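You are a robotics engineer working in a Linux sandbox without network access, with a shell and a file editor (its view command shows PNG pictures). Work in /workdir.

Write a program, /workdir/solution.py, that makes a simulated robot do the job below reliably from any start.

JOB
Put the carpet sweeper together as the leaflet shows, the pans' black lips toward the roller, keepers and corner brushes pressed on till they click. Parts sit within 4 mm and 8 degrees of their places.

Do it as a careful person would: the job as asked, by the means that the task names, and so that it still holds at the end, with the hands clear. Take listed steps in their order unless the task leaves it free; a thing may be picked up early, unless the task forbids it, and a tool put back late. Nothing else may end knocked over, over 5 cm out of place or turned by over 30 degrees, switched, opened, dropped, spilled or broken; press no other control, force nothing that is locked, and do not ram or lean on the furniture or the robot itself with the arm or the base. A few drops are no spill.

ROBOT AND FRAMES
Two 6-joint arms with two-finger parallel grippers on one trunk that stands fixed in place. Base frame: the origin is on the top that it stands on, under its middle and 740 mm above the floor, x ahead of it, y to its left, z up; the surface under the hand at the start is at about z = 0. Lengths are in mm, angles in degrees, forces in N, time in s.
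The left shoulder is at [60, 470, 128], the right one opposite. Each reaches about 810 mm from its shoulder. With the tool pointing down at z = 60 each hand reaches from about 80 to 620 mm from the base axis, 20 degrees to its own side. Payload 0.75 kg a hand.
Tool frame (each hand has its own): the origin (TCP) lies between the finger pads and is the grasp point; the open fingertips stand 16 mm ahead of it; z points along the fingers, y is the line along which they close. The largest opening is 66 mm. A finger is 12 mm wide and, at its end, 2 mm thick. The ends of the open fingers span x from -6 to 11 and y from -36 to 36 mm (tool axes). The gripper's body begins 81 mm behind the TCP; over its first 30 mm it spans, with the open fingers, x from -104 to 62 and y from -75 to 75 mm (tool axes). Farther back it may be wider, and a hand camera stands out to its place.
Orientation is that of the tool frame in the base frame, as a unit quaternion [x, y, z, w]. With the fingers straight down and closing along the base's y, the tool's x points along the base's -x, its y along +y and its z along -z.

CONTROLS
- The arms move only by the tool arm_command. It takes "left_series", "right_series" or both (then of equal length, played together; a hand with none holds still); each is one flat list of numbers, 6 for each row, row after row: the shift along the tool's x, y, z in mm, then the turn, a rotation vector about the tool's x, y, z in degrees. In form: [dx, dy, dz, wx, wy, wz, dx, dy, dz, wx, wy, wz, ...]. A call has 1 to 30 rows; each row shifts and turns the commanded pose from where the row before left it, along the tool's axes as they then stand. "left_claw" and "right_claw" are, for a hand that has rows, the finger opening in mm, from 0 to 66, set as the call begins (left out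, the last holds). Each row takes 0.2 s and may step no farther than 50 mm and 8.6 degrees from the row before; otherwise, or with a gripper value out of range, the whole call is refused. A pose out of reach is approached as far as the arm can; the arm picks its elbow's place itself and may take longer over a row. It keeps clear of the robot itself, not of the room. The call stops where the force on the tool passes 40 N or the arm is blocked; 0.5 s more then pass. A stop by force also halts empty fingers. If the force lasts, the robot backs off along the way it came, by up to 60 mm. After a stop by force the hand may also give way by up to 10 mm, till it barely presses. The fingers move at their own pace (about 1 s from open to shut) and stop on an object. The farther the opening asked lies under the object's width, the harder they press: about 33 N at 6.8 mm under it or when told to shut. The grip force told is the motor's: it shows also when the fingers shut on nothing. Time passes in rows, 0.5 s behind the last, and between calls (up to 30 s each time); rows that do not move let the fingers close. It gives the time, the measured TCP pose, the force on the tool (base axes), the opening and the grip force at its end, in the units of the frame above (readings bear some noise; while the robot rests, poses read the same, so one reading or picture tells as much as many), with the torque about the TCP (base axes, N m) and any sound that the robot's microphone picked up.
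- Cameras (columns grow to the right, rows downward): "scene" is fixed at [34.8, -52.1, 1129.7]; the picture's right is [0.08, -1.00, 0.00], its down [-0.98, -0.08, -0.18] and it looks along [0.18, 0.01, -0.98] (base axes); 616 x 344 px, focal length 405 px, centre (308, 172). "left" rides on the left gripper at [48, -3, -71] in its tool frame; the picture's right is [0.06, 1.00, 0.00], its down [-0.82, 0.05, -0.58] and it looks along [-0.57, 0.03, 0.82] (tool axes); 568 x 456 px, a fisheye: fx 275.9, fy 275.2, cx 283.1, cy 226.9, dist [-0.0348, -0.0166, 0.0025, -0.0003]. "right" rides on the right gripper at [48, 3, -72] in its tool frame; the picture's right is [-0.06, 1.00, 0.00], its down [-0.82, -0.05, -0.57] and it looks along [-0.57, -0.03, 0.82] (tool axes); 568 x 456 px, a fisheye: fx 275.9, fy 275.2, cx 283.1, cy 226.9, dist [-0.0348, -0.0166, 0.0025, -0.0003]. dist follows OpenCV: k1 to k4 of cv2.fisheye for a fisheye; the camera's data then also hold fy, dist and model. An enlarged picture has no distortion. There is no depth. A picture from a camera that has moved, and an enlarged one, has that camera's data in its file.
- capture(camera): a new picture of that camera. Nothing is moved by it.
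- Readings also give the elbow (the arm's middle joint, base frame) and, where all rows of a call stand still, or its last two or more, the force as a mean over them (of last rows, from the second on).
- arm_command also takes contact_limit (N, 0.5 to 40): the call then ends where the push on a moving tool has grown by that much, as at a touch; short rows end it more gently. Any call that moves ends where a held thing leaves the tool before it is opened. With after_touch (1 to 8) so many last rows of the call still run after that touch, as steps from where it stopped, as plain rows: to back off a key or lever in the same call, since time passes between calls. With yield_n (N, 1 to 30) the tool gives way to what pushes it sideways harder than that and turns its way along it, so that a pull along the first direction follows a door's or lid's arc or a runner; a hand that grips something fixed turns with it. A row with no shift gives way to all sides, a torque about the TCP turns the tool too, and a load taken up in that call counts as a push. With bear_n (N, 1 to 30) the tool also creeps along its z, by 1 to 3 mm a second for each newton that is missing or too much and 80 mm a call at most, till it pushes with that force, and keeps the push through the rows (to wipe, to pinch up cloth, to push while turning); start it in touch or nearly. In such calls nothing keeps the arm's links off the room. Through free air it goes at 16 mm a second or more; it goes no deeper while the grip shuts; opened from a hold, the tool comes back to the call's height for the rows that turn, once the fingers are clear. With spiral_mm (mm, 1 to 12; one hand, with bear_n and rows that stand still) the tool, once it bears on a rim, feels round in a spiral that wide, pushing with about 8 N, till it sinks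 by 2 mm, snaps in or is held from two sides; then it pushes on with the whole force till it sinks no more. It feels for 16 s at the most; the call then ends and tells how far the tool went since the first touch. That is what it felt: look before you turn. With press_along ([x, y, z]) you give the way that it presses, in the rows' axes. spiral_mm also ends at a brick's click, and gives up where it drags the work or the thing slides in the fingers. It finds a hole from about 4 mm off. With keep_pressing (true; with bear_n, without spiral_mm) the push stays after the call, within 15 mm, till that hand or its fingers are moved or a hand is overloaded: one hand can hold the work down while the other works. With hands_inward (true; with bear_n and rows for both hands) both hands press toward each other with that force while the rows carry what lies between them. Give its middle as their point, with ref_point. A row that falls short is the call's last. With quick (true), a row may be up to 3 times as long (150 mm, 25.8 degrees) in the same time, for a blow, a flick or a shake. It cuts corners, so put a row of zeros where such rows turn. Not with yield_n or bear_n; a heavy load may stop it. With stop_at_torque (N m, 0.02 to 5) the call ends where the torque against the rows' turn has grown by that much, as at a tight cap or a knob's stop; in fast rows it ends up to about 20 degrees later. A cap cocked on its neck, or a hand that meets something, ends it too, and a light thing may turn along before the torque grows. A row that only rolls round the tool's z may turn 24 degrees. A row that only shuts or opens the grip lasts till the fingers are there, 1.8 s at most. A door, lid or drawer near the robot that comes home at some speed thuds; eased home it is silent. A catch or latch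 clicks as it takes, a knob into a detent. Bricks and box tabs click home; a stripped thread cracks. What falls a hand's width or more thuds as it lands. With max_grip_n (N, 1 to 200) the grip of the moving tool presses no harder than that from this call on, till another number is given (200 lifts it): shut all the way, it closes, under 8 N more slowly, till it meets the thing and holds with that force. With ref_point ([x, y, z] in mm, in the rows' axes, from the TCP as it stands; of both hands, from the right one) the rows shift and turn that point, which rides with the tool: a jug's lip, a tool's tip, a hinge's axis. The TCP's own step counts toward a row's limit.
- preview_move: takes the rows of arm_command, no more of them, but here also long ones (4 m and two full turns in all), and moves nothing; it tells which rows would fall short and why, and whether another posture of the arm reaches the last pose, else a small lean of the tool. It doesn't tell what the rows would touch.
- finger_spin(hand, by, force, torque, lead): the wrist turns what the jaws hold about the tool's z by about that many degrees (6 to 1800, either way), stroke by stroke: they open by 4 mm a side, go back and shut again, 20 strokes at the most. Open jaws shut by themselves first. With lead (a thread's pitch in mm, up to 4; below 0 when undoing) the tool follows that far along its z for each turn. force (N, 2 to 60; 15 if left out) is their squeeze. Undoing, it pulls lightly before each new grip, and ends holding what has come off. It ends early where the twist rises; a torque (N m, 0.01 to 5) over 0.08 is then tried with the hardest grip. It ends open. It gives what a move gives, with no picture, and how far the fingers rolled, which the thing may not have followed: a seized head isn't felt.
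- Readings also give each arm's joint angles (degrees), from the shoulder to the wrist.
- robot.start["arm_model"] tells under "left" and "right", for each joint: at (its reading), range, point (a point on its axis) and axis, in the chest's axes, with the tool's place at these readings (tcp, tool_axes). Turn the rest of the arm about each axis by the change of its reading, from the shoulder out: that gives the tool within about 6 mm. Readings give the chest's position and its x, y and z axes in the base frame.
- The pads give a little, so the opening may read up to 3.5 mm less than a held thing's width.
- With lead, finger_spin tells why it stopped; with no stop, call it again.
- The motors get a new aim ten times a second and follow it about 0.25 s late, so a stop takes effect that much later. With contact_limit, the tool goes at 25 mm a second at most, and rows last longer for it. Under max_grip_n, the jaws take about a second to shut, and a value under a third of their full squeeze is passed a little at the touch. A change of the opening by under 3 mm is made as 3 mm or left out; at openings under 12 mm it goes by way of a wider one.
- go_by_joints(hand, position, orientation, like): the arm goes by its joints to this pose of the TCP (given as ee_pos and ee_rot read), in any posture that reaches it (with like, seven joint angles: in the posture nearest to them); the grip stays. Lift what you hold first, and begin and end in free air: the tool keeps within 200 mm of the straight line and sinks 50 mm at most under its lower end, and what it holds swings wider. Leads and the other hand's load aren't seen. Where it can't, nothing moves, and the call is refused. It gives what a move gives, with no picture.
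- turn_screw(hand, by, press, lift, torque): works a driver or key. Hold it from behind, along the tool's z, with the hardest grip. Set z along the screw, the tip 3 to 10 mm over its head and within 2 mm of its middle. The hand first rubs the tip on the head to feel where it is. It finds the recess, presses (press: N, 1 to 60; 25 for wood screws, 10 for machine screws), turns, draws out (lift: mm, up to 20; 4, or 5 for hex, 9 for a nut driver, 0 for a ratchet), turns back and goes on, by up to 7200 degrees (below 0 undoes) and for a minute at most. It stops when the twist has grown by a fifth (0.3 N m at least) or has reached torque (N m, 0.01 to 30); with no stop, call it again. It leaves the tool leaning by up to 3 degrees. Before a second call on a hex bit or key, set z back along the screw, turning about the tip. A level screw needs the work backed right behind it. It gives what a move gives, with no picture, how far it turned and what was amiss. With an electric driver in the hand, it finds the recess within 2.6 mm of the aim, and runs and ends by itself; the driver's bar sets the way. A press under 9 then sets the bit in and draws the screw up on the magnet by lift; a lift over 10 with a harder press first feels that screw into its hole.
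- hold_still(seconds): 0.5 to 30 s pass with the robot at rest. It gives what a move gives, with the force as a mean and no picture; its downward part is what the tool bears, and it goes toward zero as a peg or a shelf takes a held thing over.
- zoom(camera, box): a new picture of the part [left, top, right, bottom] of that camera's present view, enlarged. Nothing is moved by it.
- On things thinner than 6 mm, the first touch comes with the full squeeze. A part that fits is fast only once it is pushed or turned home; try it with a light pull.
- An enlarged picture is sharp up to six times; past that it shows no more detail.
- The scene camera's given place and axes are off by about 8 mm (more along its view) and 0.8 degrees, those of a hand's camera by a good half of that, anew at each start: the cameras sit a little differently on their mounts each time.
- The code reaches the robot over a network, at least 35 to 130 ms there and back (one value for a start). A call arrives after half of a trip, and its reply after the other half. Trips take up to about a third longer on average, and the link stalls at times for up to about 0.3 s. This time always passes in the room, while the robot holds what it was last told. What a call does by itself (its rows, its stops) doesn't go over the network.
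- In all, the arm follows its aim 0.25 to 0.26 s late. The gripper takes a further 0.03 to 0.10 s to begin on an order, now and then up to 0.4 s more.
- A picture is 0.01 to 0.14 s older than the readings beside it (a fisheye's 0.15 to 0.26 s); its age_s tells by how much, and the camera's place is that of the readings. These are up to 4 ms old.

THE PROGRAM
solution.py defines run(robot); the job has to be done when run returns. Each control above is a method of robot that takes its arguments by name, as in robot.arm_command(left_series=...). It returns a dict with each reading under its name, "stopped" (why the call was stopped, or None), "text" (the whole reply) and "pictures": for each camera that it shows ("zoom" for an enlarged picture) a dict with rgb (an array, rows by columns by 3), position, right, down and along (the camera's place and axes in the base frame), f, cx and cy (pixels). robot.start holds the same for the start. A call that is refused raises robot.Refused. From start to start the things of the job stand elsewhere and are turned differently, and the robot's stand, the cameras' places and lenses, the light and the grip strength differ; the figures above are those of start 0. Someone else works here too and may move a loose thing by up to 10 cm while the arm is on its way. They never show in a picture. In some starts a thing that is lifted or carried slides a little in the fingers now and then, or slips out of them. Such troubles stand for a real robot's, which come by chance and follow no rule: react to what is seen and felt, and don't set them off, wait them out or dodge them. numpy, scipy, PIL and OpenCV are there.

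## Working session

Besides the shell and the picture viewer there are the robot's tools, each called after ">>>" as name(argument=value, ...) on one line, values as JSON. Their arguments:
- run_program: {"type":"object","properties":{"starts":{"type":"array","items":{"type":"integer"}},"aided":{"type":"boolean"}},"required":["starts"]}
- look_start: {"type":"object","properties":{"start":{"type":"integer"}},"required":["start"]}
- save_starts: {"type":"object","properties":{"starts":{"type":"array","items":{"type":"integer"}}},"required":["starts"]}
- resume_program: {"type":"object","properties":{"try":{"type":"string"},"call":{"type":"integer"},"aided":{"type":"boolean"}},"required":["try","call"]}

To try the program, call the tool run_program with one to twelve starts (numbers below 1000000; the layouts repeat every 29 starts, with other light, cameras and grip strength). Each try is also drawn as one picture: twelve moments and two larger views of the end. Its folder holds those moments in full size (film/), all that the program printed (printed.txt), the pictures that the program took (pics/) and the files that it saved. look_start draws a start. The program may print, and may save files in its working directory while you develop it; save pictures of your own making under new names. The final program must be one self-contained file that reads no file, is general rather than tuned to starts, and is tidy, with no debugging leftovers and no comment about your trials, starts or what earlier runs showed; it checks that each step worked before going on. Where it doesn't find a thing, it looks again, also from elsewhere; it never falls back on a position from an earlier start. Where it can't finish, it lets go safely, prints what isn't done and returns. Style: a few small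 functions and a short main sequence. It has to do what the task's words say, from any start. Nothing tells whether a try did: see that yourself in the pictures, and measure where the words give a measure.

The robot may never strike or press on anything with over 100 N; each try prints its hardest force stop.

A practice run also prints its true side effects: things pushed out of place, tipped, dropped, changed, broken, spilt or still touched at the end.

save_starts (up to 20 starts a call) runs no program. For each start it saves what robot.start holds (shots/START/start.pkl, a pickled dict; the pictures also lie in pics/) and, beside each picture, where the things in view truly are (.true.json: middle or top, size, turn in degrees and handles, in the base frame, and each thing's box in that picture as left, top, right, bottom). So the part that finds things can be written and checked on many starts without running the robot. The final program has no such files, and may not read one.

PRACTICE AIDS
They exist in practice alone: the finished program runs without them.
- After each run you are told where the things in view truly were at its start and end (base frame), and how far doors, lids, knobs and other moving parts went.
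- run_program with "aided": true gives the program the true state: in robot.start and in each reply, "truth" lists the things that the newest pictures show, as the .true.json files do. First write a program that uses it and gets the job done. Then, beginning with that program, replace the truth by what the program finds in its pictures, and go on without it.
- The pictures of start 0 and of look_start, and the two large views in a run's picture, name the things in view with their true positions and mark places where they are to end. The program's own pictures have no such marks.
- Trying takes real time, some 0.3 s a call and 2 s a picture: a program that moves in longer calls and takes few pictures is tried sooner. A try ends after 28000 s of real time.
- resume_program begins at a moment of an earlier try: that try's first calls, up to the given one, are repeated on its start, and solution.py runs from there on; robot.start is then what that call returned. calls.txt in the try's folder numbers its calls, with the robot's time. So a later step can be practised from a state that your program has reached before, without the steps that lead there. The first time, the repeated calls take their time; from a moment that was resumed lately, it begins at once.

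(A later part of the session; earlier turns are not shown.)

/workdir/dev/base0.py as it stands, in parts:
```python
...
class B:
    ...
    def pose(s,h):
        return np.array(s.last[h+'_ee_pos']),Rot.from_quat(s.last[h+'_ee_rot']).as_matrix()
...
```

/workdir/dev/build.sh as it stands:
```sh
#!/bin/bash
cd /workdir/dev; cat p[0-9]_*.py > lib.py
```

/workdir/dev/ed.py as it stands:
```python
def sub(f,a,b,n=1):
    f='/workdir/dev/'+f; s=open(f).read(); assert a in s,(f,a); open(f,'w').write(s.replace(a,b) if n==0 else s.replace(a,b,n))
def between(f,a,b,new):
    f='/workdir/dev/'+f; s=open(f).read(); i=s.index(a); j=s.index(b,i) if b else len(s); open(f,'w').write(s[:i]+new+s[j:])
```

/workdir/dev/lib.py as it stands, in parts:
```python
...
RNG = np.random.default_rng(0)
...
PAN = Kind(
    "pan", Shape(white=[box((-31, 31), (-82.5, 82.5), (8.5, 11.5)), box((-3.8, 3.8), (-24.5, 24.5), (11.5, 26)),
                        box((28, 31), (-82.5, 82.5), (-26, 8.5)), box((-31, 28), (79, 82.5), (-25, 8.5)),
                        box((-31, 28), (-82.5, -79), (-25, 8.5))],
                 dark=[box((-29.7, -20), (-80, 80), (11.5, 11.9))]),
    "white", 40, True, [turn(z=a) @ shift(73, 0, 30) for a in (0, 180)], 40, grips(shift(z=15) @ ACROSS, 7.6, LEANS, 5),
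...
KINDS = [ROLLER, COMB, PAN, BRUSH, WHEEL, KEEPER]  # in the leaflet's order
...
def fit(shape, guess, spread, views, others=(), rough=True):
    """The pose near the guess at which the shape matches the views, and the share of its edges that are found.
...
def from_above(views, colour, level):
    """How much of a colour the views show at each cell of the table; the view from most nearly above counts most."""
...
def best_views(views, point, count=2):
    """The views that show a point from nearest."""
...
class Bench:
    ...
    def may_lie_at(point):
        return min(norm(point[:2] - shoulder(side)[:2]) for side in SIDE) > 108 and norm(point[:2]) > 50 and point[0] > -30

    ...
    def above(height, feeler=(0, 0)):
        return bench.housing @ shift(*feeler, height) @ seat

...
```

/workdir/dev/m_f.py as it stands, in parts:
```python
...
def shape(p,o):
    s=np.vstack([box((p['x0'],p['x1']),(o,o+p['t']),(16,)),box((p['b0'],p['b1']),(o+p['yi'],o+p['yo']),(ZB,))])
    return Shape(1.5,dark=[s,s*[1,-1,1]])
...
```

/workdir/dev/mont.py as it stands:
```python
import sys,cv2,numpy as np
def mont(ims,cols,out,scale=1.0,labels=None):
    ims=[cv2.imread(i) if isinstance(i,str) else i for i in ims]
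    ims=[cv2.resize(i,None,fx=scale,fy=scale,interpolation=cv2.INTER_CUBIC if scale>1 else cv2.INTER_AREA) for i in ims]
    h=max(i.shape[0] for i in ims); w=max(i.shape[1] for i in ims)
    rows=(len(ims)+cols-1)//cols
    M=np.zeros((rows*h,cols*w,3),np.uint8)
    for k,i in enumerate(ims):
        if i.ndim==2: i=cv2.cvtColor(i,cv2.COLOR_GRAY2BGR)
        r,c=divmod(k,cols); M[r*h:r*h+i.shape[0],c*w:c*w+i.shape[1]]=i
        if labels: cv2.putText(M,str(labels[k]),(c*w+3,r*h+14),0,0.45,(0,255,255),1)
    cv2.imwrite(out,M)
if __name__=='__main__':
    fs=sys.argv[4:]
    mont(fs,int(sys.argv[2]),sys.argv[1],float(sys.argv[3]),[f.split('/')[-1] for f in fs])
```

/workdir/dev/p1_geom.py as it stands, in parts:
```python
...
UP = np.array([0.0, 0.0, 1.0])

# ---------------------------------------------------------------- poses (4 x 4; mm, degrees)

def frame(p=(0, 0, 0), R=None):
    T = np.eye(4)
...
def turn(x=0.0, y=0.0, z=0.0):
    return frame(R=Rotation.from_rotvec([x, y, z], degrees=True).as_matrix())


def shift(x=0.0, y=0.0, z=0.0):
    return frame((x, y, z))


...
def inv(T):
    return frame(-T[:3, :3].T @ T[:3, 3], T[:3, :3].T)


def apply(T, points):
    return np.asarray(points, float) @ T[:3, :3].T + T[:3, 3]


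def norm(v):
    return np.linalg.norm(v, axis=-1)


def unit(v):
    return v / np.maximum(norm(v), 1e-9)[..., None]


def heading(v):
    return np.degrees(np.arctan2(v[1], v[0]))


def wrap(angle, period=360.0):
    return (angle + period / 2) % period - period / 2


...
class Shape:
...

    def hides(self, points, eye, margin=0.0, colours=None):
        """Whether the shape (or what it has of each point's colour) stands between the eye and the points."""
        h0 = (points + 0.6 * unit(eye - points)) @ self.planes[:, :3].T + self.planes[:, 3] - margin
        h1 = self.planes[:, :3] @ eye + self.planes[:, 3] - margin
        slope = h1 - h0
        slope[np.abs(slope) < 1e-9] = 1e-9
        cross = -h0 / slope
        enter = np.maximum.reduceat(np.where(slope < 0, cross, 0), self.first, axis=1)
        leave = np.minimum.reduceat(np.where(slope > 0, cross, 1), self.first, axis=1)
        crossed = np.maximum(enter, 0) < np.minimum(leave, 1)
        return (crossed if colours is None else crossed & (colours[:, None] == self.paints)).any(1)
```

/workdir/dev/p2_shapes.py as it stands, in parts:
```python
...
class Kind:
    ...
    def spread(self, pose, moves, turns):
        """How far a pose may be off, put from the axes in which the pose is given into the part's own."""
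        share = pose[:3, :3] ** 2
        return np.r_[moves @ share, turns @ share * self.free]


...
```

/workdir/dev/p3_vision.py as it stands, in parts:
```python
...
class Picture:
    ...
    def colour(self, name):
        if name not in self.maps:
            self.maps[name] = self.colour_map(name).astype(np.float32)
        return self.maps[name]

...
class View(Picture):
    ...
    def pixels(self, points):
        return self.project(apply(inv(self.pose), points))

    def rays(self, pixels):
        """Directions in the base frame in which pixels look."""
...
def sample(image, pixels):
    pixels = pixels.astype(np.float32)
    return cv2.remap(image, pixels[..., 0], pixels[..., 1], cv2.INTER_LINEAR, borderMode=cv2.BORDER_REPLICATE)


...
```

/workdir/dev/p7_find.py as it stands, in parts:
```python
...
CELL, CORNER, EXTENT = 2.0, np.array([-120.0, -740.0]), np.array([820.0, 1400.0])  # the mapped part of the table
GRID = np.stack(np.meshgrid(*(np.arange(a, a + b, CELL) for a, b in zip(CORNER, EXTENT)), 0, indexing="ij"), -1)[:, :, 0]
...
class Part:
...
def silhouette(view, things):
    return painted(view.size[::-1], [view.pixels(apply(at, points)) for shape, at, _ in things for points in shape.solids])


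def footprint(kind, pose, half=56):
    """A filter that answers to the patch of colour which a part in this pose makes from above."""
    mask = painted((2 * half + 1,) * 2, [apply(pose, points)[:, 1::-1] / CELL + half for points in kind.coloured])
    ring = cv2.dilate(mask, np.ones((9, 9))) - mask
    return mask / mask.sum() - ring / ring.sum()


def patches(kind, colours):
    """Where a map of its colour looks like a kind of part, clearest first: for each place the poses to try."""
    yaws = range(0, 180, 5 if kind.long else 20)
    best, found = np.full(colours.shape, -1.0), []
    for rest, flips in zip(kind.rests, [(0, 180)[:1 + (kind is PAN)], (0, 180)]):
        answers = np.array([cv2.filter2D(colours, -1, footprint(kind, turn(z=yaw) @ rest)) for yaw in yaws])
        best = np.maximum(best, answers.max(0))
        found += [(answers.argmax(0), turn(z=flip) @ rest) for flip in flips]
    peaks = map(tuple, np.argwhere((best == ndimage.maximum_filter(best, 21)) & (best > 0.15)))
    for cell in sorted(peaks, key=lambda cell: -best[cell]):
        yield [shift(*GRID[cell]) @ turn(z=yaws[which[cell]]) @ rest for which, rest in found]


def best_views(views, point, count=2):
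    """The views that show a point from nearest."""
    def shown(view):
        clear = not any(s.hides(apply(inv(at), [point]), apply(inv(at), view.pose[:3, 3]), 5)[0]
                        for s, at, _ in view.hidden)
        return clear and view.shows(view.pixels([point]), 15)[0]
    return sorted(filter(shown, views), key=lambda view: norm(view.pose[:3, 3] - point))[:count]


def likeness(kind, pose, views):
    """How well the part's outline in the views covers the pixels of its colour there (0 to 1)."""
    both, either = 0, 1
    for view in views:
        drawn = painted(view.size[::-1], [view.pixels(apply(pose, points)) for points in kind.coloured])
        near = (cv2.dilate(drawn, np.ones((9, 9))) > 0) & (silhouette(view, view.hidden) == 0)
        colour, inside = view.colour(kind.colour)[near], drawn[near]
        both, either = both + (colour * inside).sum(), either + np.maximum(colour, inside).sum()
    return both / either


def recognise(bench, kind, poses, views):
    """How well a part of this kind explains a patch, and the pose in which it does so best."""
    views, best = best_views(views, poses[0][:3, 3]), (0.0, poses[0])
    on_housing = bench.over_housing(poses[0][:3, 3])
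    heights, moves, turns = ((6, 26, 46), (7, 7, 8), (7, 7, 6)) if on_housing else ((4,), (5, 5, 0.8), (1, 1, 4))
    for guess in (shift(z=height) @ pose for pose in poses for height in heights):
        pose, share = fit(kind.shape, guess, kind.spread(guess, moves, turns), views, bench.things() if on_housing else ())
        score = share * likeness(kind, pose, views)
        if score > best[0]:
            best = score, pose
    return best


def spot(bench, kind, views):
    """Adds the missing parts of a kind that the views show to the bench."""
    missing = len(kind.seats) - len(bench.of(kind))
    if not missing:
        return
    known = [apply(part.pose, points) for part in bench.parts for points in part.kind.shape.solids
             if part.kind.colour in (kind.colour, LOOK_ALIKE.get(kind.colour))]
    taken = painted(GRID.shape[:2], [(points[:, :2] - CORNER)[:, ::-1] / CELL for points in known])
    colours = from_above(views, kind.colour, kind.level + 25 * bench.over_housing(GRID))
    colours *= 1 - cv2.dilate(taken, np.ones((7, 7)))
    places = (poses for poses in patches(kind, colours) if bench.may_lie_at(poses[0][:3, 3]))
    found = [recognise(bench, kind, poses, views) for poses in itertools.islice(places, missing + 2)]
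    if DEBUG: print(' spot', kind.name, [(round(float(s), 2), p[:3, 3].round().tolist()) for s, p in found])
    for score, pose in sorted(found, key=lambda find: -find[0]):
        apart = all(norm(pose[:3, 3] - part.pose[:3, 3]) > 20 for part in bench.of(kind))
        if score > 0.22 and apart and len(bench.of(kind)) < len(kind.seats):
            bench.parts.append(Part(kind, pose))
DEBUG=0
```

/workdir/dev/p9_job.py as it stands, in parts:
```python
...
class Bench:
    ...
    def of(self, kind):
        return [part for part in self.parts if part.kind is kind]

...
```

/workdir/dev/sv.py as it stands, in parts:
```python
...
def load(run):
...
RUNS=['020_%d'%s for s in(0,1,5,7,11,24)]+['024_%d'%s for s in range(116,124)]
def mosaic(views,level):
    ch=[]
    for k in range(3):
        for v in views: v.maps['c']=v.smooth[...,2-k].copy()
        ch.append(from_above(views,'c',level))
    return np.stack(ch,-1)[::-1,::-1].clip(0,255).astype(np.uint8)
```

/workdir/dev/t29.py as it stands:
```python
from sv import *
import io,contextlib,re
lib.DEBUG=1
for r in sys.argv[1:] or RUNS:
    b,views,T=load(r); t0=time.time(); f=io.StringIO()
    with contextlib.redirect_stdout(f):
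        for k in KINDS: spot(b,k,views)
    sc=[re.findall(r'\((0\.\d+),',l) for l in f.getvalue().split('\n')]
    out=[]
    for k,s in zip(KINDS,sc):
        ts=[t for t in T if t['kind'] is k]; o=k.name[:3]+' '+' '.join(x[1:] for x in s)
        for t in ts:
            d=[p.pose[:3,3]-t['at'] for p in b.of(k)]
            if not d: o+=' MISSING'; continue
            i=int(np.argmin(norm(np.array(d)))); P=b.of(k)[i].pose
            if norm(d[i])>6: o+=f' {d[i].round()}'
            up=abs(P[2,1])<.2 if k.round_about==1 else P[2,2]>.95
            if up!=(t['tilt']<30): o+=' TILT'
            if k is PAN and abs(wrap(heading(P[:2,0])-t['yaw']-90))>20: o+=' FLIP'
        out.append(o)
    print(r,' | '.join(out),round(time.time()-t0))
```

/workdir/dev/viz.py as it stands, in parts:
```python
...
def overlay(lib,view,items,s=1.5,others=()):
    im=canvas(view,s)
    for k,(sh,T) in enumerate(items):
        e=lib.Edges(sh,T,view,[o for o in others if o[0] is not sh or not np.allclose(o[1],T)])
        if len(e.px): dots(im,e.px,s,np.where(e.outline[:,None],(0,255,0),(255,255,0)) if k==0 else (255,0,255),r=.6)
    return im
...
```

View /workdir/start0/pics/000_scene.png

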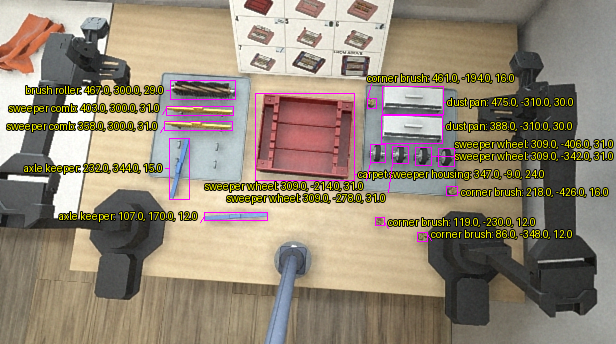

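```bash
cd /workdir/dev; export OMP_NUM_THREADS=1 OPENBLAS_NUM_THREADS=1; cat viz.py; cat > t30.py <<'E'
from sv import *
ims=[]
for r in sys.argv[1:]:
    b,views,T=load(r)
    m=mosaic(views,40)
    w=from_above(views,'white',40)[::-1,::-1]; d=from_above(views,'dark',36)[::-1,::-1]
    g=lambda x: cv2.cvtColor((255*x).astype(np.uint8),cv2.COLOR_GRAY2BGR)
    ims.append(np.hstack([x[20:380,330:] for x in (m,g(w),g(d))]))
cv2.imwrite('/workdir/out/a.png',cv2.resize(np.vstack(ims),None,fx=1.4,fy=1.4))
E
python t30.py 024_120 024_122
```

```text
import cv2,numpy as np,pickle,json,os
from mont import mont
np.set_printoptions(precision=2,suppress=True,linewidth=200)
def loadpic(f):
    j=json.load(open(f.replace('.png','.json'))); j['rgb']=cv2.imread(f)[...,::-1].copy(); return j
def canvas(view,s=2):
    return cv2.resize(view.rgb[...,::-1],None,fx=s,fy=s,interpolation=cv2.INTER_CUBIC)
def dots(im,px,s=2,col=(0,255,0),r=1):
    for i,(u,v) in enumerate(px):
        if abs(u)<5000 and abs(v)<5000:
            c=col if isinstance(col,tuple) else tuple(int(x) for x in col[i])
            cv2.circle(im,(int(((u+.5)*s-.5)*16),int(((v+.5)*s-.5)*16)),int(r*16),c,-1,cv2.LINE_AA,4)
    return im
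def overlay(lib,view,items,s=1.5,others=()):
    im=canvas(view,s)
    for k,(sh,T) in enumerate(items):
        e=lib.Edges(sh,T,view,[o for o in others if o[0] is not sh or not np.allclose(o[1],T)])
        if len(e.px): dots(im,e.px,s,np.where(e.outline[:,None],(0,255,0),(255,255,0)) if k==0 else (255,0,255),r=.6)
    return im
def getview(lib,run,vid,L=None,pose=None):
    L=L or pickle.load(open(f'{run}/log.pkl','rb'))
    v=lib.View(loadpic(picfile(run,vid,L))); v.id=vid
    d=L['views'].get(vid)
    if d:
        v.balance(d['cast']); v.pose,v.tool,v.opening,v.read_joints,v.side=d['pose'],d['tool'],d['opening'],d['q'],d['side']
        v.hidden=[(lib.FINGER,v.tool@s@lib.shift(y=v.opening/2),1.0) for s in (np.eye(4),lib.MIRROR)]
    return v
def picfile(run,vid,L):
    import glob
    if vid.startswith('000'): return f'{run}/pics/{vid}.png'
    fs=sorted((f for f in glob.glob(run+'/pics/*.png') if not os.path.basename(f).startswith('000')),key=lambda f:int(os.path.basename(f).split('_')[0]))
    ns=[c[0] for c in L['calls'] if c[1] in('capture','zoom')]
    return fs[len(fs)-len(ns)+ns.index(int(vid.split('_')[0]))]
```

View /workdir/out/a.png

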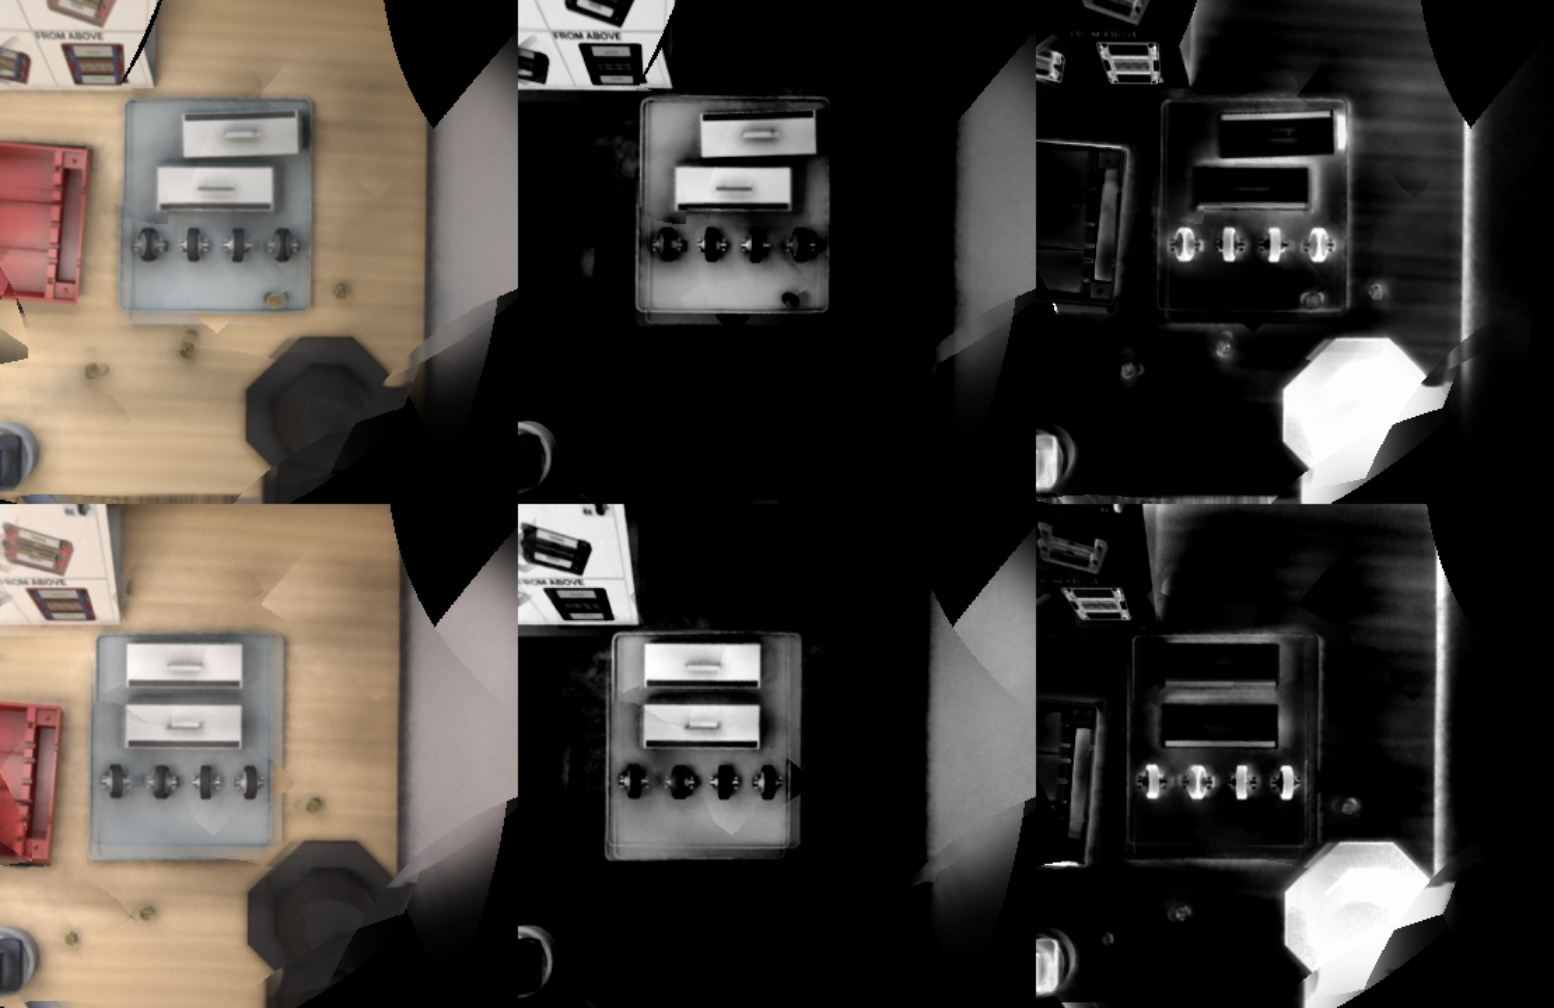

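```bash
cd /workdir/dev; export OMP_NUM_THREADS=1 OPENBLAS_NUM_THREADS=1; cat > t31.py <<'E'
from sv import *
for r in RUNS:
    b,views,T=load(r)
    out=[]
    for t in T:
        if t['kind'] is PAN:
            P=shift(*t['at'])@turn(z=t['yaw']+90)
            for v in best_views(views,t['at'],1):
                f=lambda pts:[float(np.median(sample(m,v.pixels(pts)[None]))) for m in (v.light,v.a,v.b)]
                top=f(apply(P,[[15,y,11.5] for y in range(-60,61,10)])); lip=f(apply(P,[[-25,y,11.5] for y in range(-60,61,10)]))
                tray=f(apply(P,[[x,y,-26] for x in range(-30,31,10) for y in(-110,110)]))
                w=np.median(v.light[v.colour('wood')>.8])
                out.append(np.r_[top,lip[0],tray,w].round(2))
    print(r,*out)
E
python t31.py
```

```text
020_0 [ 5.27 -0.    0.01  4.4   4.63 -0.06  0.02  4.95] [ 5.26 -0.    0.    4.21  5.13 -0.03  0.01  5.06]
020_1 [ 5.15 -0.01  0.02  4.38  4.82 -0.05  0.03  4.85] [ 5.15 -0.01  0.01  4.21  4.97 -0.05  0.03  4.99]
020_5 [ 5.42 -0.01  0.01  4.54  5.04 -0.05  0.02  5.03] [ 5.3  -0.   -0.    4.57  4.73  0.12 -0.17  5.03]
020_7 [ 5.24 -0.01  0.    4.03  4.68 -0.06  0.02  4.79] [ 5.32  0.   -0.02  4.3   5.01  0.13 -0.23  5.02]
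020_11 [ 5.35 -0.    0.01  4.73  5.03 -0.04  0.02  5.06] [ 5.29  0.   -0.02  4.83  4.94 -0.04 -0.    5.04]
020_24 [ 5.32 -0.01  0.01  5.05  4.9  -0.05  0.02  4.94] [ 5.09 -0.    0.    4.82  4.94  0.13 -0.21  4.94]
024_116 [ 5.26 -0.01  0.01  4.34  4.61 -0.05  0.02  4.92] [ 5.27 -0.    0.01  4.23  5.17 -0.04  0.01  5.09]
024_117 [ 5.13 -0.01  0.    4.35  4.79 -0.05  0.02  4.83] [ 5.25 -0.    0.    4.38  4.86 -0.05  0.01  4.83]
024_118 [ 5.12 -0.01  0.01  4.09  4.88  0.03 -0.09  4.88] [ 5.27  0.01 -0.03  4.23  4.84  0.14 -0.23  4.94]
024_119 [ 5.26 -0.01  0.01  4.31  4.93 -0.05  0.03  4.95] [ 5.21 -0.01  0.01  4.16  5.03 -0.05  0.03  5.06]
024_120 [ 5.1  -0.    0.    4.11  4.79  0.05 -0.09  4.93] [ 5.32 -0.   -0.    4.3   4.93 -0.04  0.01  4.93]
024_121 [ 5.2  -0.01  0.01  4.23  4.81 -0.05  0.02  4.81] [ 5.1  -0.01 -0.    4.17  4.51  0.12 -0.17  4.81]
024_122 [ 5.22 -0.01  0.01  4.37  5.   -0.04  0.01  5.  ] [ 5.36  0.01 -0.02  4.66  5.08 -0.03 -0.01  5.  ]
024_123 [ 5.34 -0.    0.    4.11  4.82 -0.04  0.02  4.94] [ 5.27  0.01 -0.03  4.27  4.95  0.14 -0.23  4.96]
```

```bash
cd /workdir/dev; export OMP_NUM_THREADS=1 OPENBLAS_NUM_THREADS=1; cat > e1.py <<'E'
from ed import *
between('p1_geom.py','    def hides(self','\n\n# ------','''    def crossings(self, points, eye, margin=0.0):
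        """For each point and solid: at what share of the way to the eye the line leaves it (0 if it misses it)."""
        h0 = (points + 0.6 * unit(eye - points)) @ self.planes[:, :3].T + self.planes[:, 3] - margin
        h1 = self.planes[:, :3] @ eye + self.planes[:, 3] - margin
        slope = h1 - h0
        slope[np.abs(slope) < 1e-9] = 1e-9
        cross = -h0 / slope
        enter = np.maximum.reduceat(np.where(slope < 0, cross, 0), self.first, axis=1)
        leave = np.minimum.reduceat(np.where(slope > 0, cross, 1), self.first, axis=1).clip(0, 1)
        return leave * (enter < leave)

    def hides(self, points, eye, margin=0.0, colours=None):
        """Whether the shape (or what it has of each point's colour) stands between the eye and the points."""
        crossed = self.crossings(points, eye, margin) > 0
        return (crossed if colours is None else crossed & (colours[:, None] == self.paints)).any(1)

    def shows(self, colour, points, eye):
        """Whether the eye sees this colour of the shape in front of the points."""
        crossings = self.crossings(points, eye)
        return crossings.any(1) & (self.paints[crossings.argmax(1)] == colour)
''')
between('p7_find.py','def footprint','def best_views','''def footprint(kind, pose, half=56):
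    """A filter that answers to the patch of colour which a part in this pose makes from above."""
    cells = np.moveaxis(np.mgrid[-half:half + 1, -half:half + 1, -1:0], 0, -1).reshape(-1, 3) * CELL
    mask = kind.shape.shows(kind.colour, apply(inv(pose), cells), apply(inv(pose), 1000 * UP))
    mask = mask.reshape(2 * half + 1, -1).astype(np.float32)
    ring = cv2.dilate(mask, np.ones((9, 9))) - mask
    return mask / mask.sum() - ring / ring.sum()


def patches(kind, colours):
    """Where a map of its colour looks like a kind of part, clearest first: for each place the poses to try."""
    trials = []
    for rest, flip in itertools.product(kind.rests, (0, 180)):
        if not flip or kind is PAN or rest is not kind.rests[0]:
            poses = [turn(z=flip + yaw) @ rest for yaw in range(0, 180, 5 if kind.long else 20)]
            answers = np.array([cv2.filter2D(colours, -1, footprint(kind, pose)) for pose in poses])
            trials.append((answers.max(0), answers.argmax(0), poses))
    best = np.max([answer for answer, _, _ in trials], 0)
    peaks = map(tuple, np.argwhere((best == ndimage.maximum_filter(best, 21)) & (best > 0.15)))
    for peak in sorted(peaks, key=lambda cell: -best[cell]):
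        near = norm(GRID - GRID[peak]) < 15
        cells = [np.unravel_index((answer * near).argmax(), near.shape) for answer, _, _ in trials]
        yield [shift(*GRID[cell]) @ poses[which[cell]] for cell, (_, which, poses) in zip(cells, trials)]


''')
between('p7_find.py','def likeness','def recognise','''def likeness(kind, pose, views, others=()):
    """How well the pixels of the part's colour in the views are those that it should cover (0 to 1)."""
    both, either = 0, 1
    for view in views:
        near = cv2.dilate(silhouette(view, [(kind.shape, pose, 0)]), np.ones((9, 9))) > silhouette(view, view.hidden)
        pixels, eye = np.argwhere(near)[::near.sum() // 2000 + 1], view.pose[:3, 3]
        far, colour = eye + 1000 * view.rays(pixels[:, ::-1]), view.colour(kind.colour)[tuple(pixels.T)]
        drawn = kind.shape.shows(kind.colour, apply(inv(pose), far), apply(inv(pose), eye))
        both, either = both + colour[drawn].sum(), either + np.maximum(colour, drawn).sum()
    return both / either


''')
sub('p7_find.py','missing + 2','missing + 5')
E
python e1.py; ./build.sh; time python t29.py 024_120 024_122
```

```text
024_120 rol .8 .18 .13 | com .62 .67 | pan .41 .09 .07 .09 [-79.  39.   0.] FLIP | cor .59 .53 .46 .56 | whe .4 .37 .1 .1 .37 .34 | kee .55 .35 TILT 20
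024_122 rol .77 .17 .22 | com .71 .59 | pan .25 .49 .15 .19 [12.  1.  0.] FLIP | cor .5 .48 .59 .6 | whe .39 .46 .41 .15 .1 .09 [ -1. -63.  -0.] | kee .59 .61 19Traceback (most recent call last):
  File "/workdir/dev/e1.py", line 2, in <module>
    between('p1_geom.py','    def hides(self','\n\n# ------','''    def crossings(self, points, eye, margin=0.0):
    ~~~~~~~^^^^^^^^^^^^^^^^^^^^^^^^^^^^^^^^^^^^^^^^^^^^^^^^^^^^^^^^^^^^^^^^^^^^^^^^^^^^^^^^^^^^^^^^^^^^^^^^^^^^^^
            """For each point and solid: at what share of the way to the eye the line leaves it (0 if it misses it)."""
            ^^^^^^^^^^^^^^^^^^^^^^^^^^^^^^^^^^^^^^^^^^^^^^^^^^^^^^^^^^^^^^^^^^^^^^^^^^^^^^^^^^^^^^^^^^^^^^^^^^^^^^^^^^^
    ...<17 lines>...
            return crossings.any(1) & (self.paints[crossings.argmax(1)] == colour)
            ^^^^^^^^^^^^^^^^^^^^^^^^^^^^^^^^^^^^^^^^^^^^^^^^^^^^^^^^^^^^^^^^^^^^^^
    ''')
    ^^^^
  File "/workdir/dev/ed.py", line 4, in between
    f='/workdir/dev/'+f; s=open(f).read(); i=s.index(a); j=s.index(b,i) if b else len(s); open(f,'w').write(s[:i]+new+s[j:])
                                                           ~~~~~~~^^^^^
ValueError: substring not found

real	0m41.689s
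user	0m41.106s
sys	0m0.923s
```

```bash
cd /workdir/dev; export OMP_NUM_THREADS=1 OPENBLAS_NUM_THREADS=1; sed -i "s|'    def hides(self','\\\\n\\\\n# ------'|'    def hides(self',None|" e1.py; head -2 e1.py | cut -c1-100; python e1.py; ./build.sh; time python t29.py 024_120 024_122
```

```text
from ed import *
between('p1_geom.py','    def hides(self',None,'''    def crossings(self, points, eye, margin=0.0):
024_120 rol .79 .08 .12 .17 .11 .12 | com .65 .64 .73 .73 | pan .46 .06 .2 .13 .19 .06 .44 | cor .56 .61 .52 .59 | whe .35 .39 .09 .12 .31 .09 .36 .08 .09 | kee .48 .58 32
024_122 rol .77 .16 .2 .15 .14 .23 | com .77 .62 | pan .53 .55 .19 .13 .05 .08 .06 | cor .63 .52 .49 .63 | whe .4 .4 .07 .39 .08 .41 .08 .11 .07 | kee .77 .69 30
real	1m4.544s
user	1m3.618s
sys	0m1.298s
```

```bash
cd /workdir/dev; export OMP_NUM_THREADS=1 OPENBLAS_NUM_THREADS=1; cat > e1.py <<'E'
from ed import *
between('p7_find.py','    found = [recognise(','DEBUG=0','''    for poses in itertools.islice(places, 16):
        if all(norm(poses[0][:2, 3] - part.pose[:2, 3]) > 20 for part in bench.of(kind)):
            score, pose = recognise(bench, kind, poses, views)
            if DEBUG: print(' spot', kind.name, round(float(score), 2), pose[:3, 3].round().tolist())
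            if score > 0.3 and all(norm(pose[:2, 3] - part.pose[:2, 3]) > 20 for part in bench.of(kind)):
                bench.parts.append(Part(kind, pose))
            if len(bench.of(kind)) == len(kind.seats):
                return
''')
sub('p7_find.py','''    missing = len(kind.seats) - len(bench.of(kind))
    if not missing:
        return
''','')
sub('p9_job.py','''        spot(bench, kind, views)''','''        if len(bench.of(kind)) < len(kind.seats):
            spot(bench, kind, views)''')
sub('t29.py','''    sc=[re.findall(r'\\((0\\.\\d+),',l) for l in f.getvalue().split('\\n')]''','''    sc=[re.findall(k.name+r' (0\\.\\d+)',f.getvalue()) for k in KINDS]''')
E
python e1.py; ./build.sh; (python t29.py 020_0 020_1 020_5 020_7 020_11 020_24 024_116 > /tmp/a.txt &  python t29.py 024_117 024_118 024_119 024_120 024_121 024_122 024_123 > /tmp/b.txt; wait); cat /tmp/a.txt /tmp/b.txt
```

```text
020_0 rol .72 [-5.  2. -5.] | com .64 .74 | pan .64 .59 | cor .7 .77 .63 .68 | whe .38 .36 .45 .08 .38 | kee .63 .67 28
020_1 rol .75 | com .72 .76 | pan .51 .07 .53 | cor .68 .63 .51 .53 [ 5. -4.  4.] [ 3. -4.  3.] | whe .4 .37 .43 .04 .35 [ 7. -1. -1.] | kee .66 .62 28
020_5 rol .71 | com .6 .76 | pan .46 .39 [ 8. -2.  0.] FLIP | cor .53 .68 .54 .44 [-7.  1.  3.] | whe .38 .41 .39 .39 | kee .51 .51 28
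020_7 rol .74 | com .66 .72 | pan .44 .53 | cor .66 .43 .53 .48 [ 5. -2.  3.] | whe .07 .35 .37 .04 .33 .06 .06 .06 .37 | kee .77 .65 30
020_11 rol .67 | com .73 .72 | pan .6 .55 | cor .5 .65 .63 .51 [5. 2. 3.] | whe .44 .42 .39 .38 | kee .79 .66 26
020_24 rol .69 | com .68 .74 | pan .38 .36 [-7. -1.  4.] | cor .6 .63 .63 .56 | whe .41 .29 .42 .39 .13 .09 .06 .05 .11 .08 .13 .06 .09 .15 .13 .04 [-3. 63. -0.] | kee .67 .84 32
024_116 rol .83 [-5.  3. -5.] | com .74 .73 | pan .61 .68 | cor .67 .72 .69 .62 | whe .39 .38 .43 .07 .43 | kee .52 .66 27
024_117 rol .78 | com .69 .7 | pan .54 .53 | cor .61 .71 .67 .63 | whe .37 .42 .42 .04 .36 [ 6.  1. -1.] [ 7.  0. -1.] | kee .59 .62 29
024_118 rol .8 [-4.  2. -4.] | com .72 .78 | pan .56 .39 | cor .77 .6 .7 .56 | whe .42 .4 .38 .41 | kee .73 .7 [-2. -5.  4.] 27
024_119 rol .83 | com .72 .75 | pan .57 .62 | cor .58 .7 .62 .65 | whe .39 .41 .4 .42 | kee .39 .5 28
024_120 rol .8 | com .64 .73 | pan .46 .06 .13 .13 .19 .06 .44 | cor .55 .62 .53 .59 | whe .35 .39 .09 .11 .32 .09 .36 | kee .47 .59 30
024_121 rol .74 | com .62 .73 | pan .45 .18 .31 | cor .74 .63 .68 .57 | whe .32 .39 .09 .39 .42 | kee .72 .65 28
024_122 rol .76 | com .78 .62 | pan .53 .55 | cor .63 .52 .51 .64 | whe .4 .4 .07 .39 .09 .41 | kee .77 .69 26
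024_123 rol .76 | com .63 .63 | pan .55 .63 | cor .64 .55 .64 .48 | whe .41 .4 .42 .08 .45 | kee .74 .64 28
```

```bash
cd /workdir/dev; export OMP_NUM_THREADS=1 OPENBLAS_NUM_THREADS=1; cat > t32.py <<'E'
from sv import *
import pickle
ims=[]
for r in sys.argv[1:]:
    b,views,T=load(r)
    colours=from_above(views,'white',40)
    for poses in itertools.islice(patches(PAN,colours),8):
        if min(norm(poses[0][:2,3]-t['at'][:2]) for t in T if t['kind'] is PAN)>20: continue
        t=min(T,key=lambda t:norm(poses[0][:2,3]-t['at'][:2]))
        vs=best_views(views,poses[0][:3,3])
        for p in poses:
          for rep in range(2):
            g=shift(z=4)@p
            P,s=fit(PAN.shape,g,PAN.spread(g,(5,5,.8),(1,1,4)),vs)
            ok=abs(wrap(heading(P[:2,0])-t['yaw']-90))<20
            print(r,ok,(g[:3,3]-t['at']).round(),(P[:3,3]-t['at']).round(),round(s,2),[round(fit(PAN.shape,P,PAN.spread(g,(3,3,.8),(1,1,2)),[v],rough=False)[1],2) for v in vs],round(likeness(PAN,P,vs),2))
          row=[]
          for v in vs:
                im=overlay(lib,v,[(PAN.shape,P)],2); c=(v.pixels([P[:3,3]])[0]*2).astype(int); im=cv2.copyMakeBorder(im,200,200,200,200,0); row.append(im[c[1]+60:c[1]+340,c[0]+10:c[0]+390])
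          ims.append(np.hstack(row))
cv2.imwrite('/workdir/out/a.png',np.vstack([np.hstack(ims[i:i+2]) for i in range(0,len(ims),2)]))
E
python t32.py 020_5 024_121
```

```text
020_5 True [-5. -3.  4.] [-5. -1.  2.] 0.74 [0.79, 0.81] 0.62
020_5 True [-5. -3.  4.] [-5. -1.  2.] 0.74 [0.78, 0.81] 0.62
020_5 False [-17.  -1.   4.] [-16.  -0.   3.] 0.35 [0.34, 0.46] 0.67
020_5 False [-17.  -1.   4.] [-16.  -0.   3.] 0.35 [0.31, 0.46] 0.67
020_5 False [10. -2.  0.] [ 8. -2.  0.] 0.55 [0.65, 0.47] 0.72
020_5 False [10. -2.  0.] [ 8. -2.  0.] 0.55 [0.66, 0.47] 0.72
020_5 False [ 8. -0.  0.] [ 8. -2.  0.] 0.55 [0.64, 0.47] 0.72
020_5 False [ 8. -0.  0.] [ 8. -2.  0.] 0.55 [0.65, 0.48] 0.72
024_121 True [-2. -0. -0.] [-2. -2.  0.] 0.85 [0.89, 0.85] 0.52
024_121 True [-2. -0. -0.] [-2. -2.  0.] 0.85 [0.89, 0.85] 0.52
024_121 False [ 8. -0. -0.] [ 8. -2. -0.] 0.67 [0.8, 0.56] 0.53
024_121 False [ 8. -0. -0.] [ 8. -2. -0.] 0.67 [0.79, 0.55] 0.53
024_121 True [-4. -1.  4.] [-3. -2.  2.] 0.75 [0.77, 0.82] 0.41
024_121 True [-4. -1.  4.] [-3. -2.  2.] 0.75 [0.78, 0.82] 0.41
024_121 False [-16.  -1.   4.] [-14.  -2.   3.] 0.33 [0.37, 0.38] 0.47
024_121 False [-16.  -1.   4.] [-14.  -2.   3.] 0.32 [0.37, 0.38] 0.47
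```

View /workdir/out/a.png

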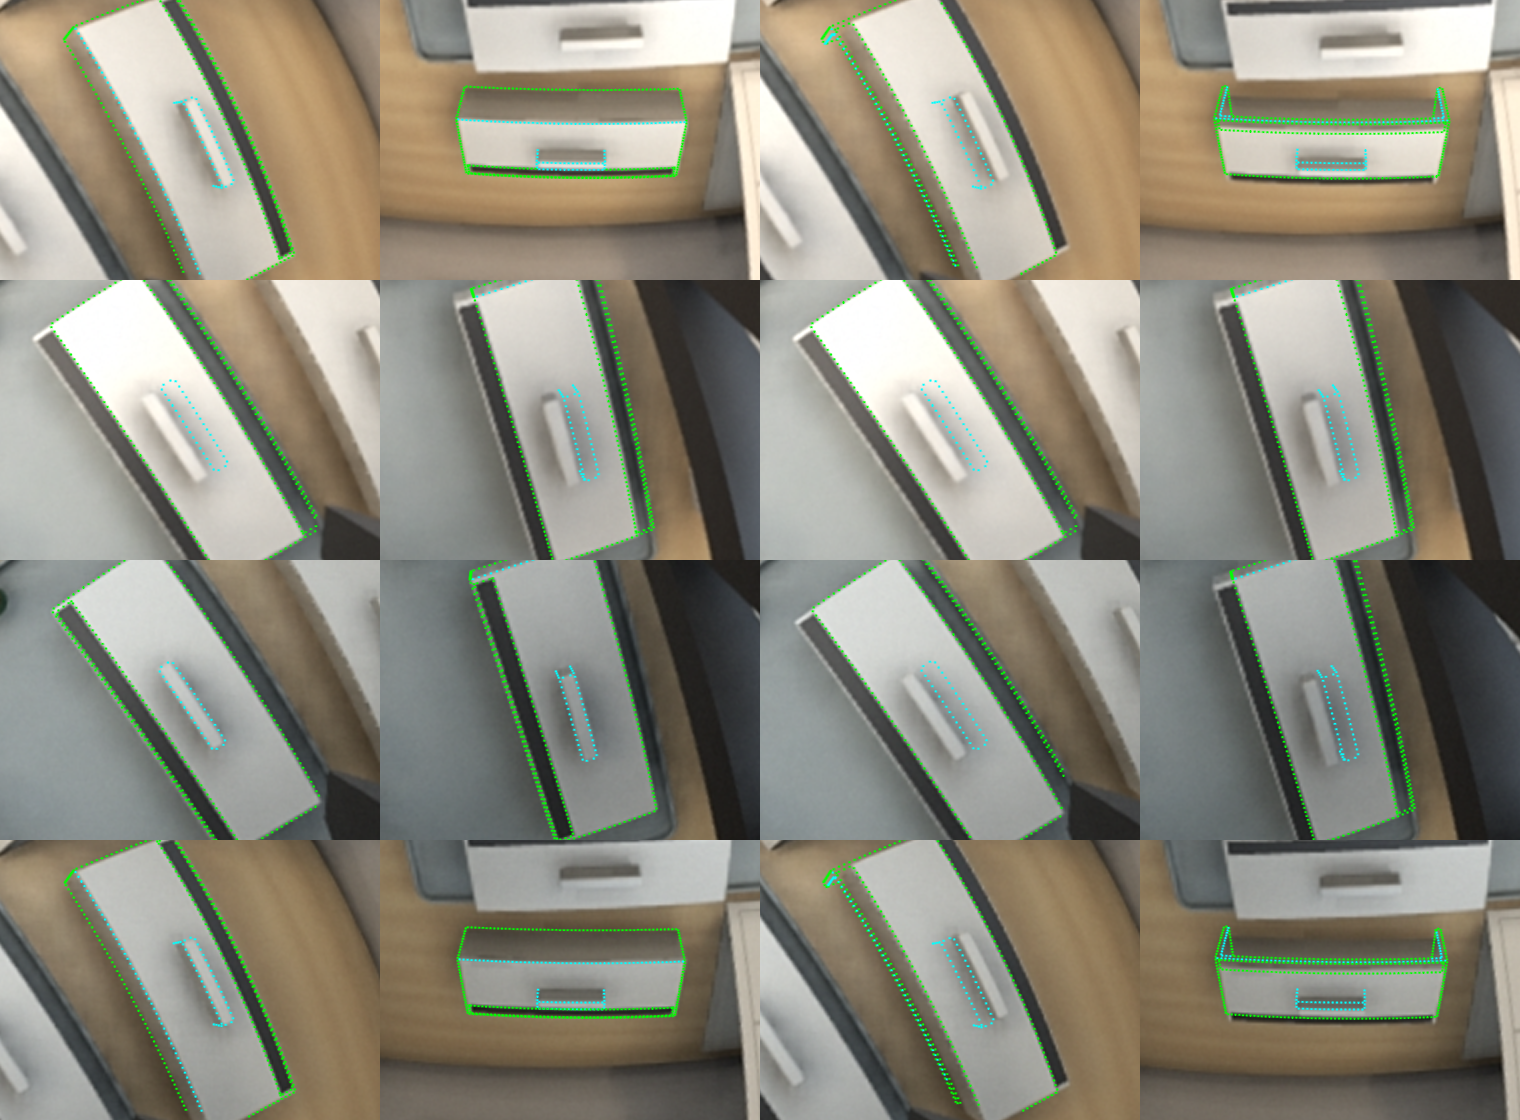

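```bash
cd /workdir/dev; export OMP_NUM_THREADS=1 OPENBLAS_NUM_THREADS=1; cat > e1.py <<'E'
from ed import *
between('p7_find.py','def footprint','def best_views','''def footprint(kind, pose, half=56):
    """The patch of colour which a part in this pose makes from above, cell by cell."""
    cells = np.moveaxis(np.mgrid[-half:half + 1, -half:half + 1, -1:0], 0, -1).reshape(-1, 3) * CELL
    mask = kind.shape.shows(kind.colour, apply(inv(pose), cells), apply(inv(pose), 1000 * UP))
    return mask.reshape(2 * half + 1, -1).astype(np.float32), cells[mask, :2].mean(0)


def patches(kind, colours):
    """Where a map of its colour looks like a kind of part, clearest first: for each place the poses to try."""
    best, trials = -1, []
    for rest in kind.rests:
        mask, middle = footprint(kind, rest)
        poses = [turn(z=yaw) @ shift(*-middle) @ rest for yaw in range(0, 180, 5 if kind.long else 20)]
        masks = [footprint(kind, pose)[0] for pose in poses]
        rings = [cv2.dilate(mask, np.ones((9, 9))) - mask for mask in masks]
        answers = np.array([cv2.filter2D(colours, -1, a / a.sum() - b / b.sum()) for a, b in zip(masks, rings)])
        best = np.maximum(best, answers.max(0))
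        flips = (0, 180) if kind is PAN or rest is not kind.rests[0] else (0,)
        trials += [(answers.argmax(0), turn(z=flip) @ poses) for flip in flips]
    peaks = map(tuple, np.argwhere((best == ndimage.maximum_filter(best, 21)) & (best > 0.15)))
    for cell in sorted(peaks, key=lambda cell: -best[cell]):
        yield [shift(*GRID[cell]) @ poses[which[cell]] for which, poses in trials]


''')
E
python e1.py; ./build.sh; cat > t33.py <<'E'
from sv import *
import pickle
def meas(kind,pose,views):
    C,D=[],[]
    for view in views:
        near = cv2.dilate(silhouette(view, [(kind.shape, pose, 0)]), np.ones((9, 9))) > silhouette(view, view.hidden)
        pixels, eye = np.argwhere(near)[::near.sum() // 2000 + 1], view.pose[:3, 3]
        far, colour = eye + 1000 * view.rays(pixels[:, ::-1]), view.colour(kind.colour)[tuple(pixels.T)]
        C.append(colour); D.append(kind.shape.shows(kind.colour, apply(inv(pose), far), apply(inv(pose), eye)))
    if not C: return 0,0,0
    C,D=np.concatenate(C),np.concatenate(D)
    if not D.any(): return 0,0,0
    return C[D].sum()/np.maximum(C,D).sum(), np.corrcoef(C+1e-3*RNG.random(len(C)),D)[0,1], C[D].mean()-C[~D].mean()
out=[]
for r in RUNS[int(sys.argv[1])::2]:
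    b,views,T=load(r)
    for k in KINDS:
        colours = from_above(views, k.colour, k.level)
        for i,poses in enumerate(itertools.islice((p for p in patches(k,colours) if b.may_lie_at(p[0][:3,3])),len(k.seats)+5)):
            s,P=recognise(b,k,poses,views); vs=best_views(views,poses[0][:3,3]); m=meas(k,P,vs)
            t=min(T,key=lambda t:norm(P[:2,3]-t['at'][:2])); d=norm(P[:2,3]-t['at'][:2])
            out.append((r,k.name,i,t['kind'] is k and d<15,t['kind'].name if d<60 else '-',s/max(m[0],1e-3),*m,P[:3,3]))
pickle.dump(out,open(f'/tmp/m{sys.argv[1]}.pkl','wb'))
E
(python t33.py 0 & python t33.py 1; wait); cat > t34.py <<'E'
import pickle,numpy as np
np.set_printoptions(precision=2,suppress=True,linewidth=200)
o=sum((pickle.load(open(f'/tmp/m{i}.pkl','rb')) for i in(0,1)),[])
for k in ['roller','comb','pan','corner brush','wheel','keeper']:
    t=np.array([x[5:9] for x in o if x[1]==k and x[3]]); F=[x for x in o if x[1]==k and not x[3]]; f=np.array([x[5:9] for x in F]).reshape(-1,4)
    print(k,len(t),'min',t.min(0),(t[:,:1]*t[:,1:]).min(0),'rank',max(x[2] for x in o if x[1]==k and x[3]))
    if len(f):
        print('   false',len(f),f.max(0),(f[:,:1]*f[:,1:]).max(0))
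        for x in sorted(F,key=lambda x:-x[5]*x[8])[:4]: print('      ',x[0],x[2],x[4],np.array(x[5:9]),x[9].round())
E
python t34.py
```

```text
roller 14 min [0.86 0.77 0.69 0.49] [0.67 0.59 0.42] rank 0
   false 70 [0.64 0.55 0.67 0.46] [0.34 0.43 0.29]
       020_1 1 pan [0.64 0.51 0.67 0.46] [ 436. -310.   25.]
       024_117 1 pan [0.63 0.52 0.67 0.46] [ 437. -308.   25.]
       024_119 1 pan [0.63 0.45 0.64 0.41] [ 435. -311.   25.]
       024_116 1 pan [0.58 0.46 0.64 0.41] [ 445. -302.   25.]
comb 36 min [0.71 0.75 0.82 0.73] [0.59 0.64 0.6 ] rank 3
pan 28 min [0.6  0.41 0.54 0.4 ] [0.31 0.38 0.29] rank 4
   false 70 [0.47 0.79 0.6  0.43] [0.29 0.16 0.13]
       024_122 5 - [0.47 0.62 0.33 0.29] [522. 168.  31.]
       024_122 6 - [0.28 0.65 0.56 0.43] [573. 223.  30.]
       024_118 3 - [0.3  0.65 0.49 0.38] [398. 636.  30.]
       024_120 2 - [0.28 0.67 0.47 0.36] [269. 635.  30.]
corner brush 56 min [0.61 0.61 0.69 0.58] [0.37 0.42 0.36] rank 3
   false 70 [0.62 0.63 0.47 0.46] [0.35 0.26 0.25]
       020_11 4 comb [0.62 0.52 0.42 0.41] [400. 198.  16.]
       020_24 7 comb [0.57 0.62 0.45 0.4 ] [355. 239.  14.]
       020_24 4 comb [0.59 0.5  0.37 0.36] [400. 195.  15.]
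       024_118 6 - [0.53 0.5  0.42 0.4 ] [394. 373.  16.]
wheel 54 min [0.55 0.49 0.57 0.38] [0.29 0.39 0.26] rank 8
   false 72 [0.59 0.55 0.65 0.55] [0.3  0.34 0.28]
       024_116 1 roller [0.57 0.52 0.59 0.49] [477. 256.  29.]
       024_119 1 roller [0.59 0.5  0.57 0.45] [481. 245.  29.]
       024_116 4 roller [0.54 0.51 0.61 0.45] [452. 255.  29.]
       024_118 2 roller [0.55 0.5  0.58 0.43] [475. 247.  29.]
keeper 28 min [0.61 0.56 0.74 0.56] [0.39 0.46 0.39] rank 1
   false 2 [0.41 0.19 0.31 0.16] [0.07 0.12 0.06]
       024_119 2 - [0.37 0.19 0.31 0.16] [380. 144.  10.]
       024_119 3 - [0.41 0.17 0.24 0.13] [245. 134.  10.]
```

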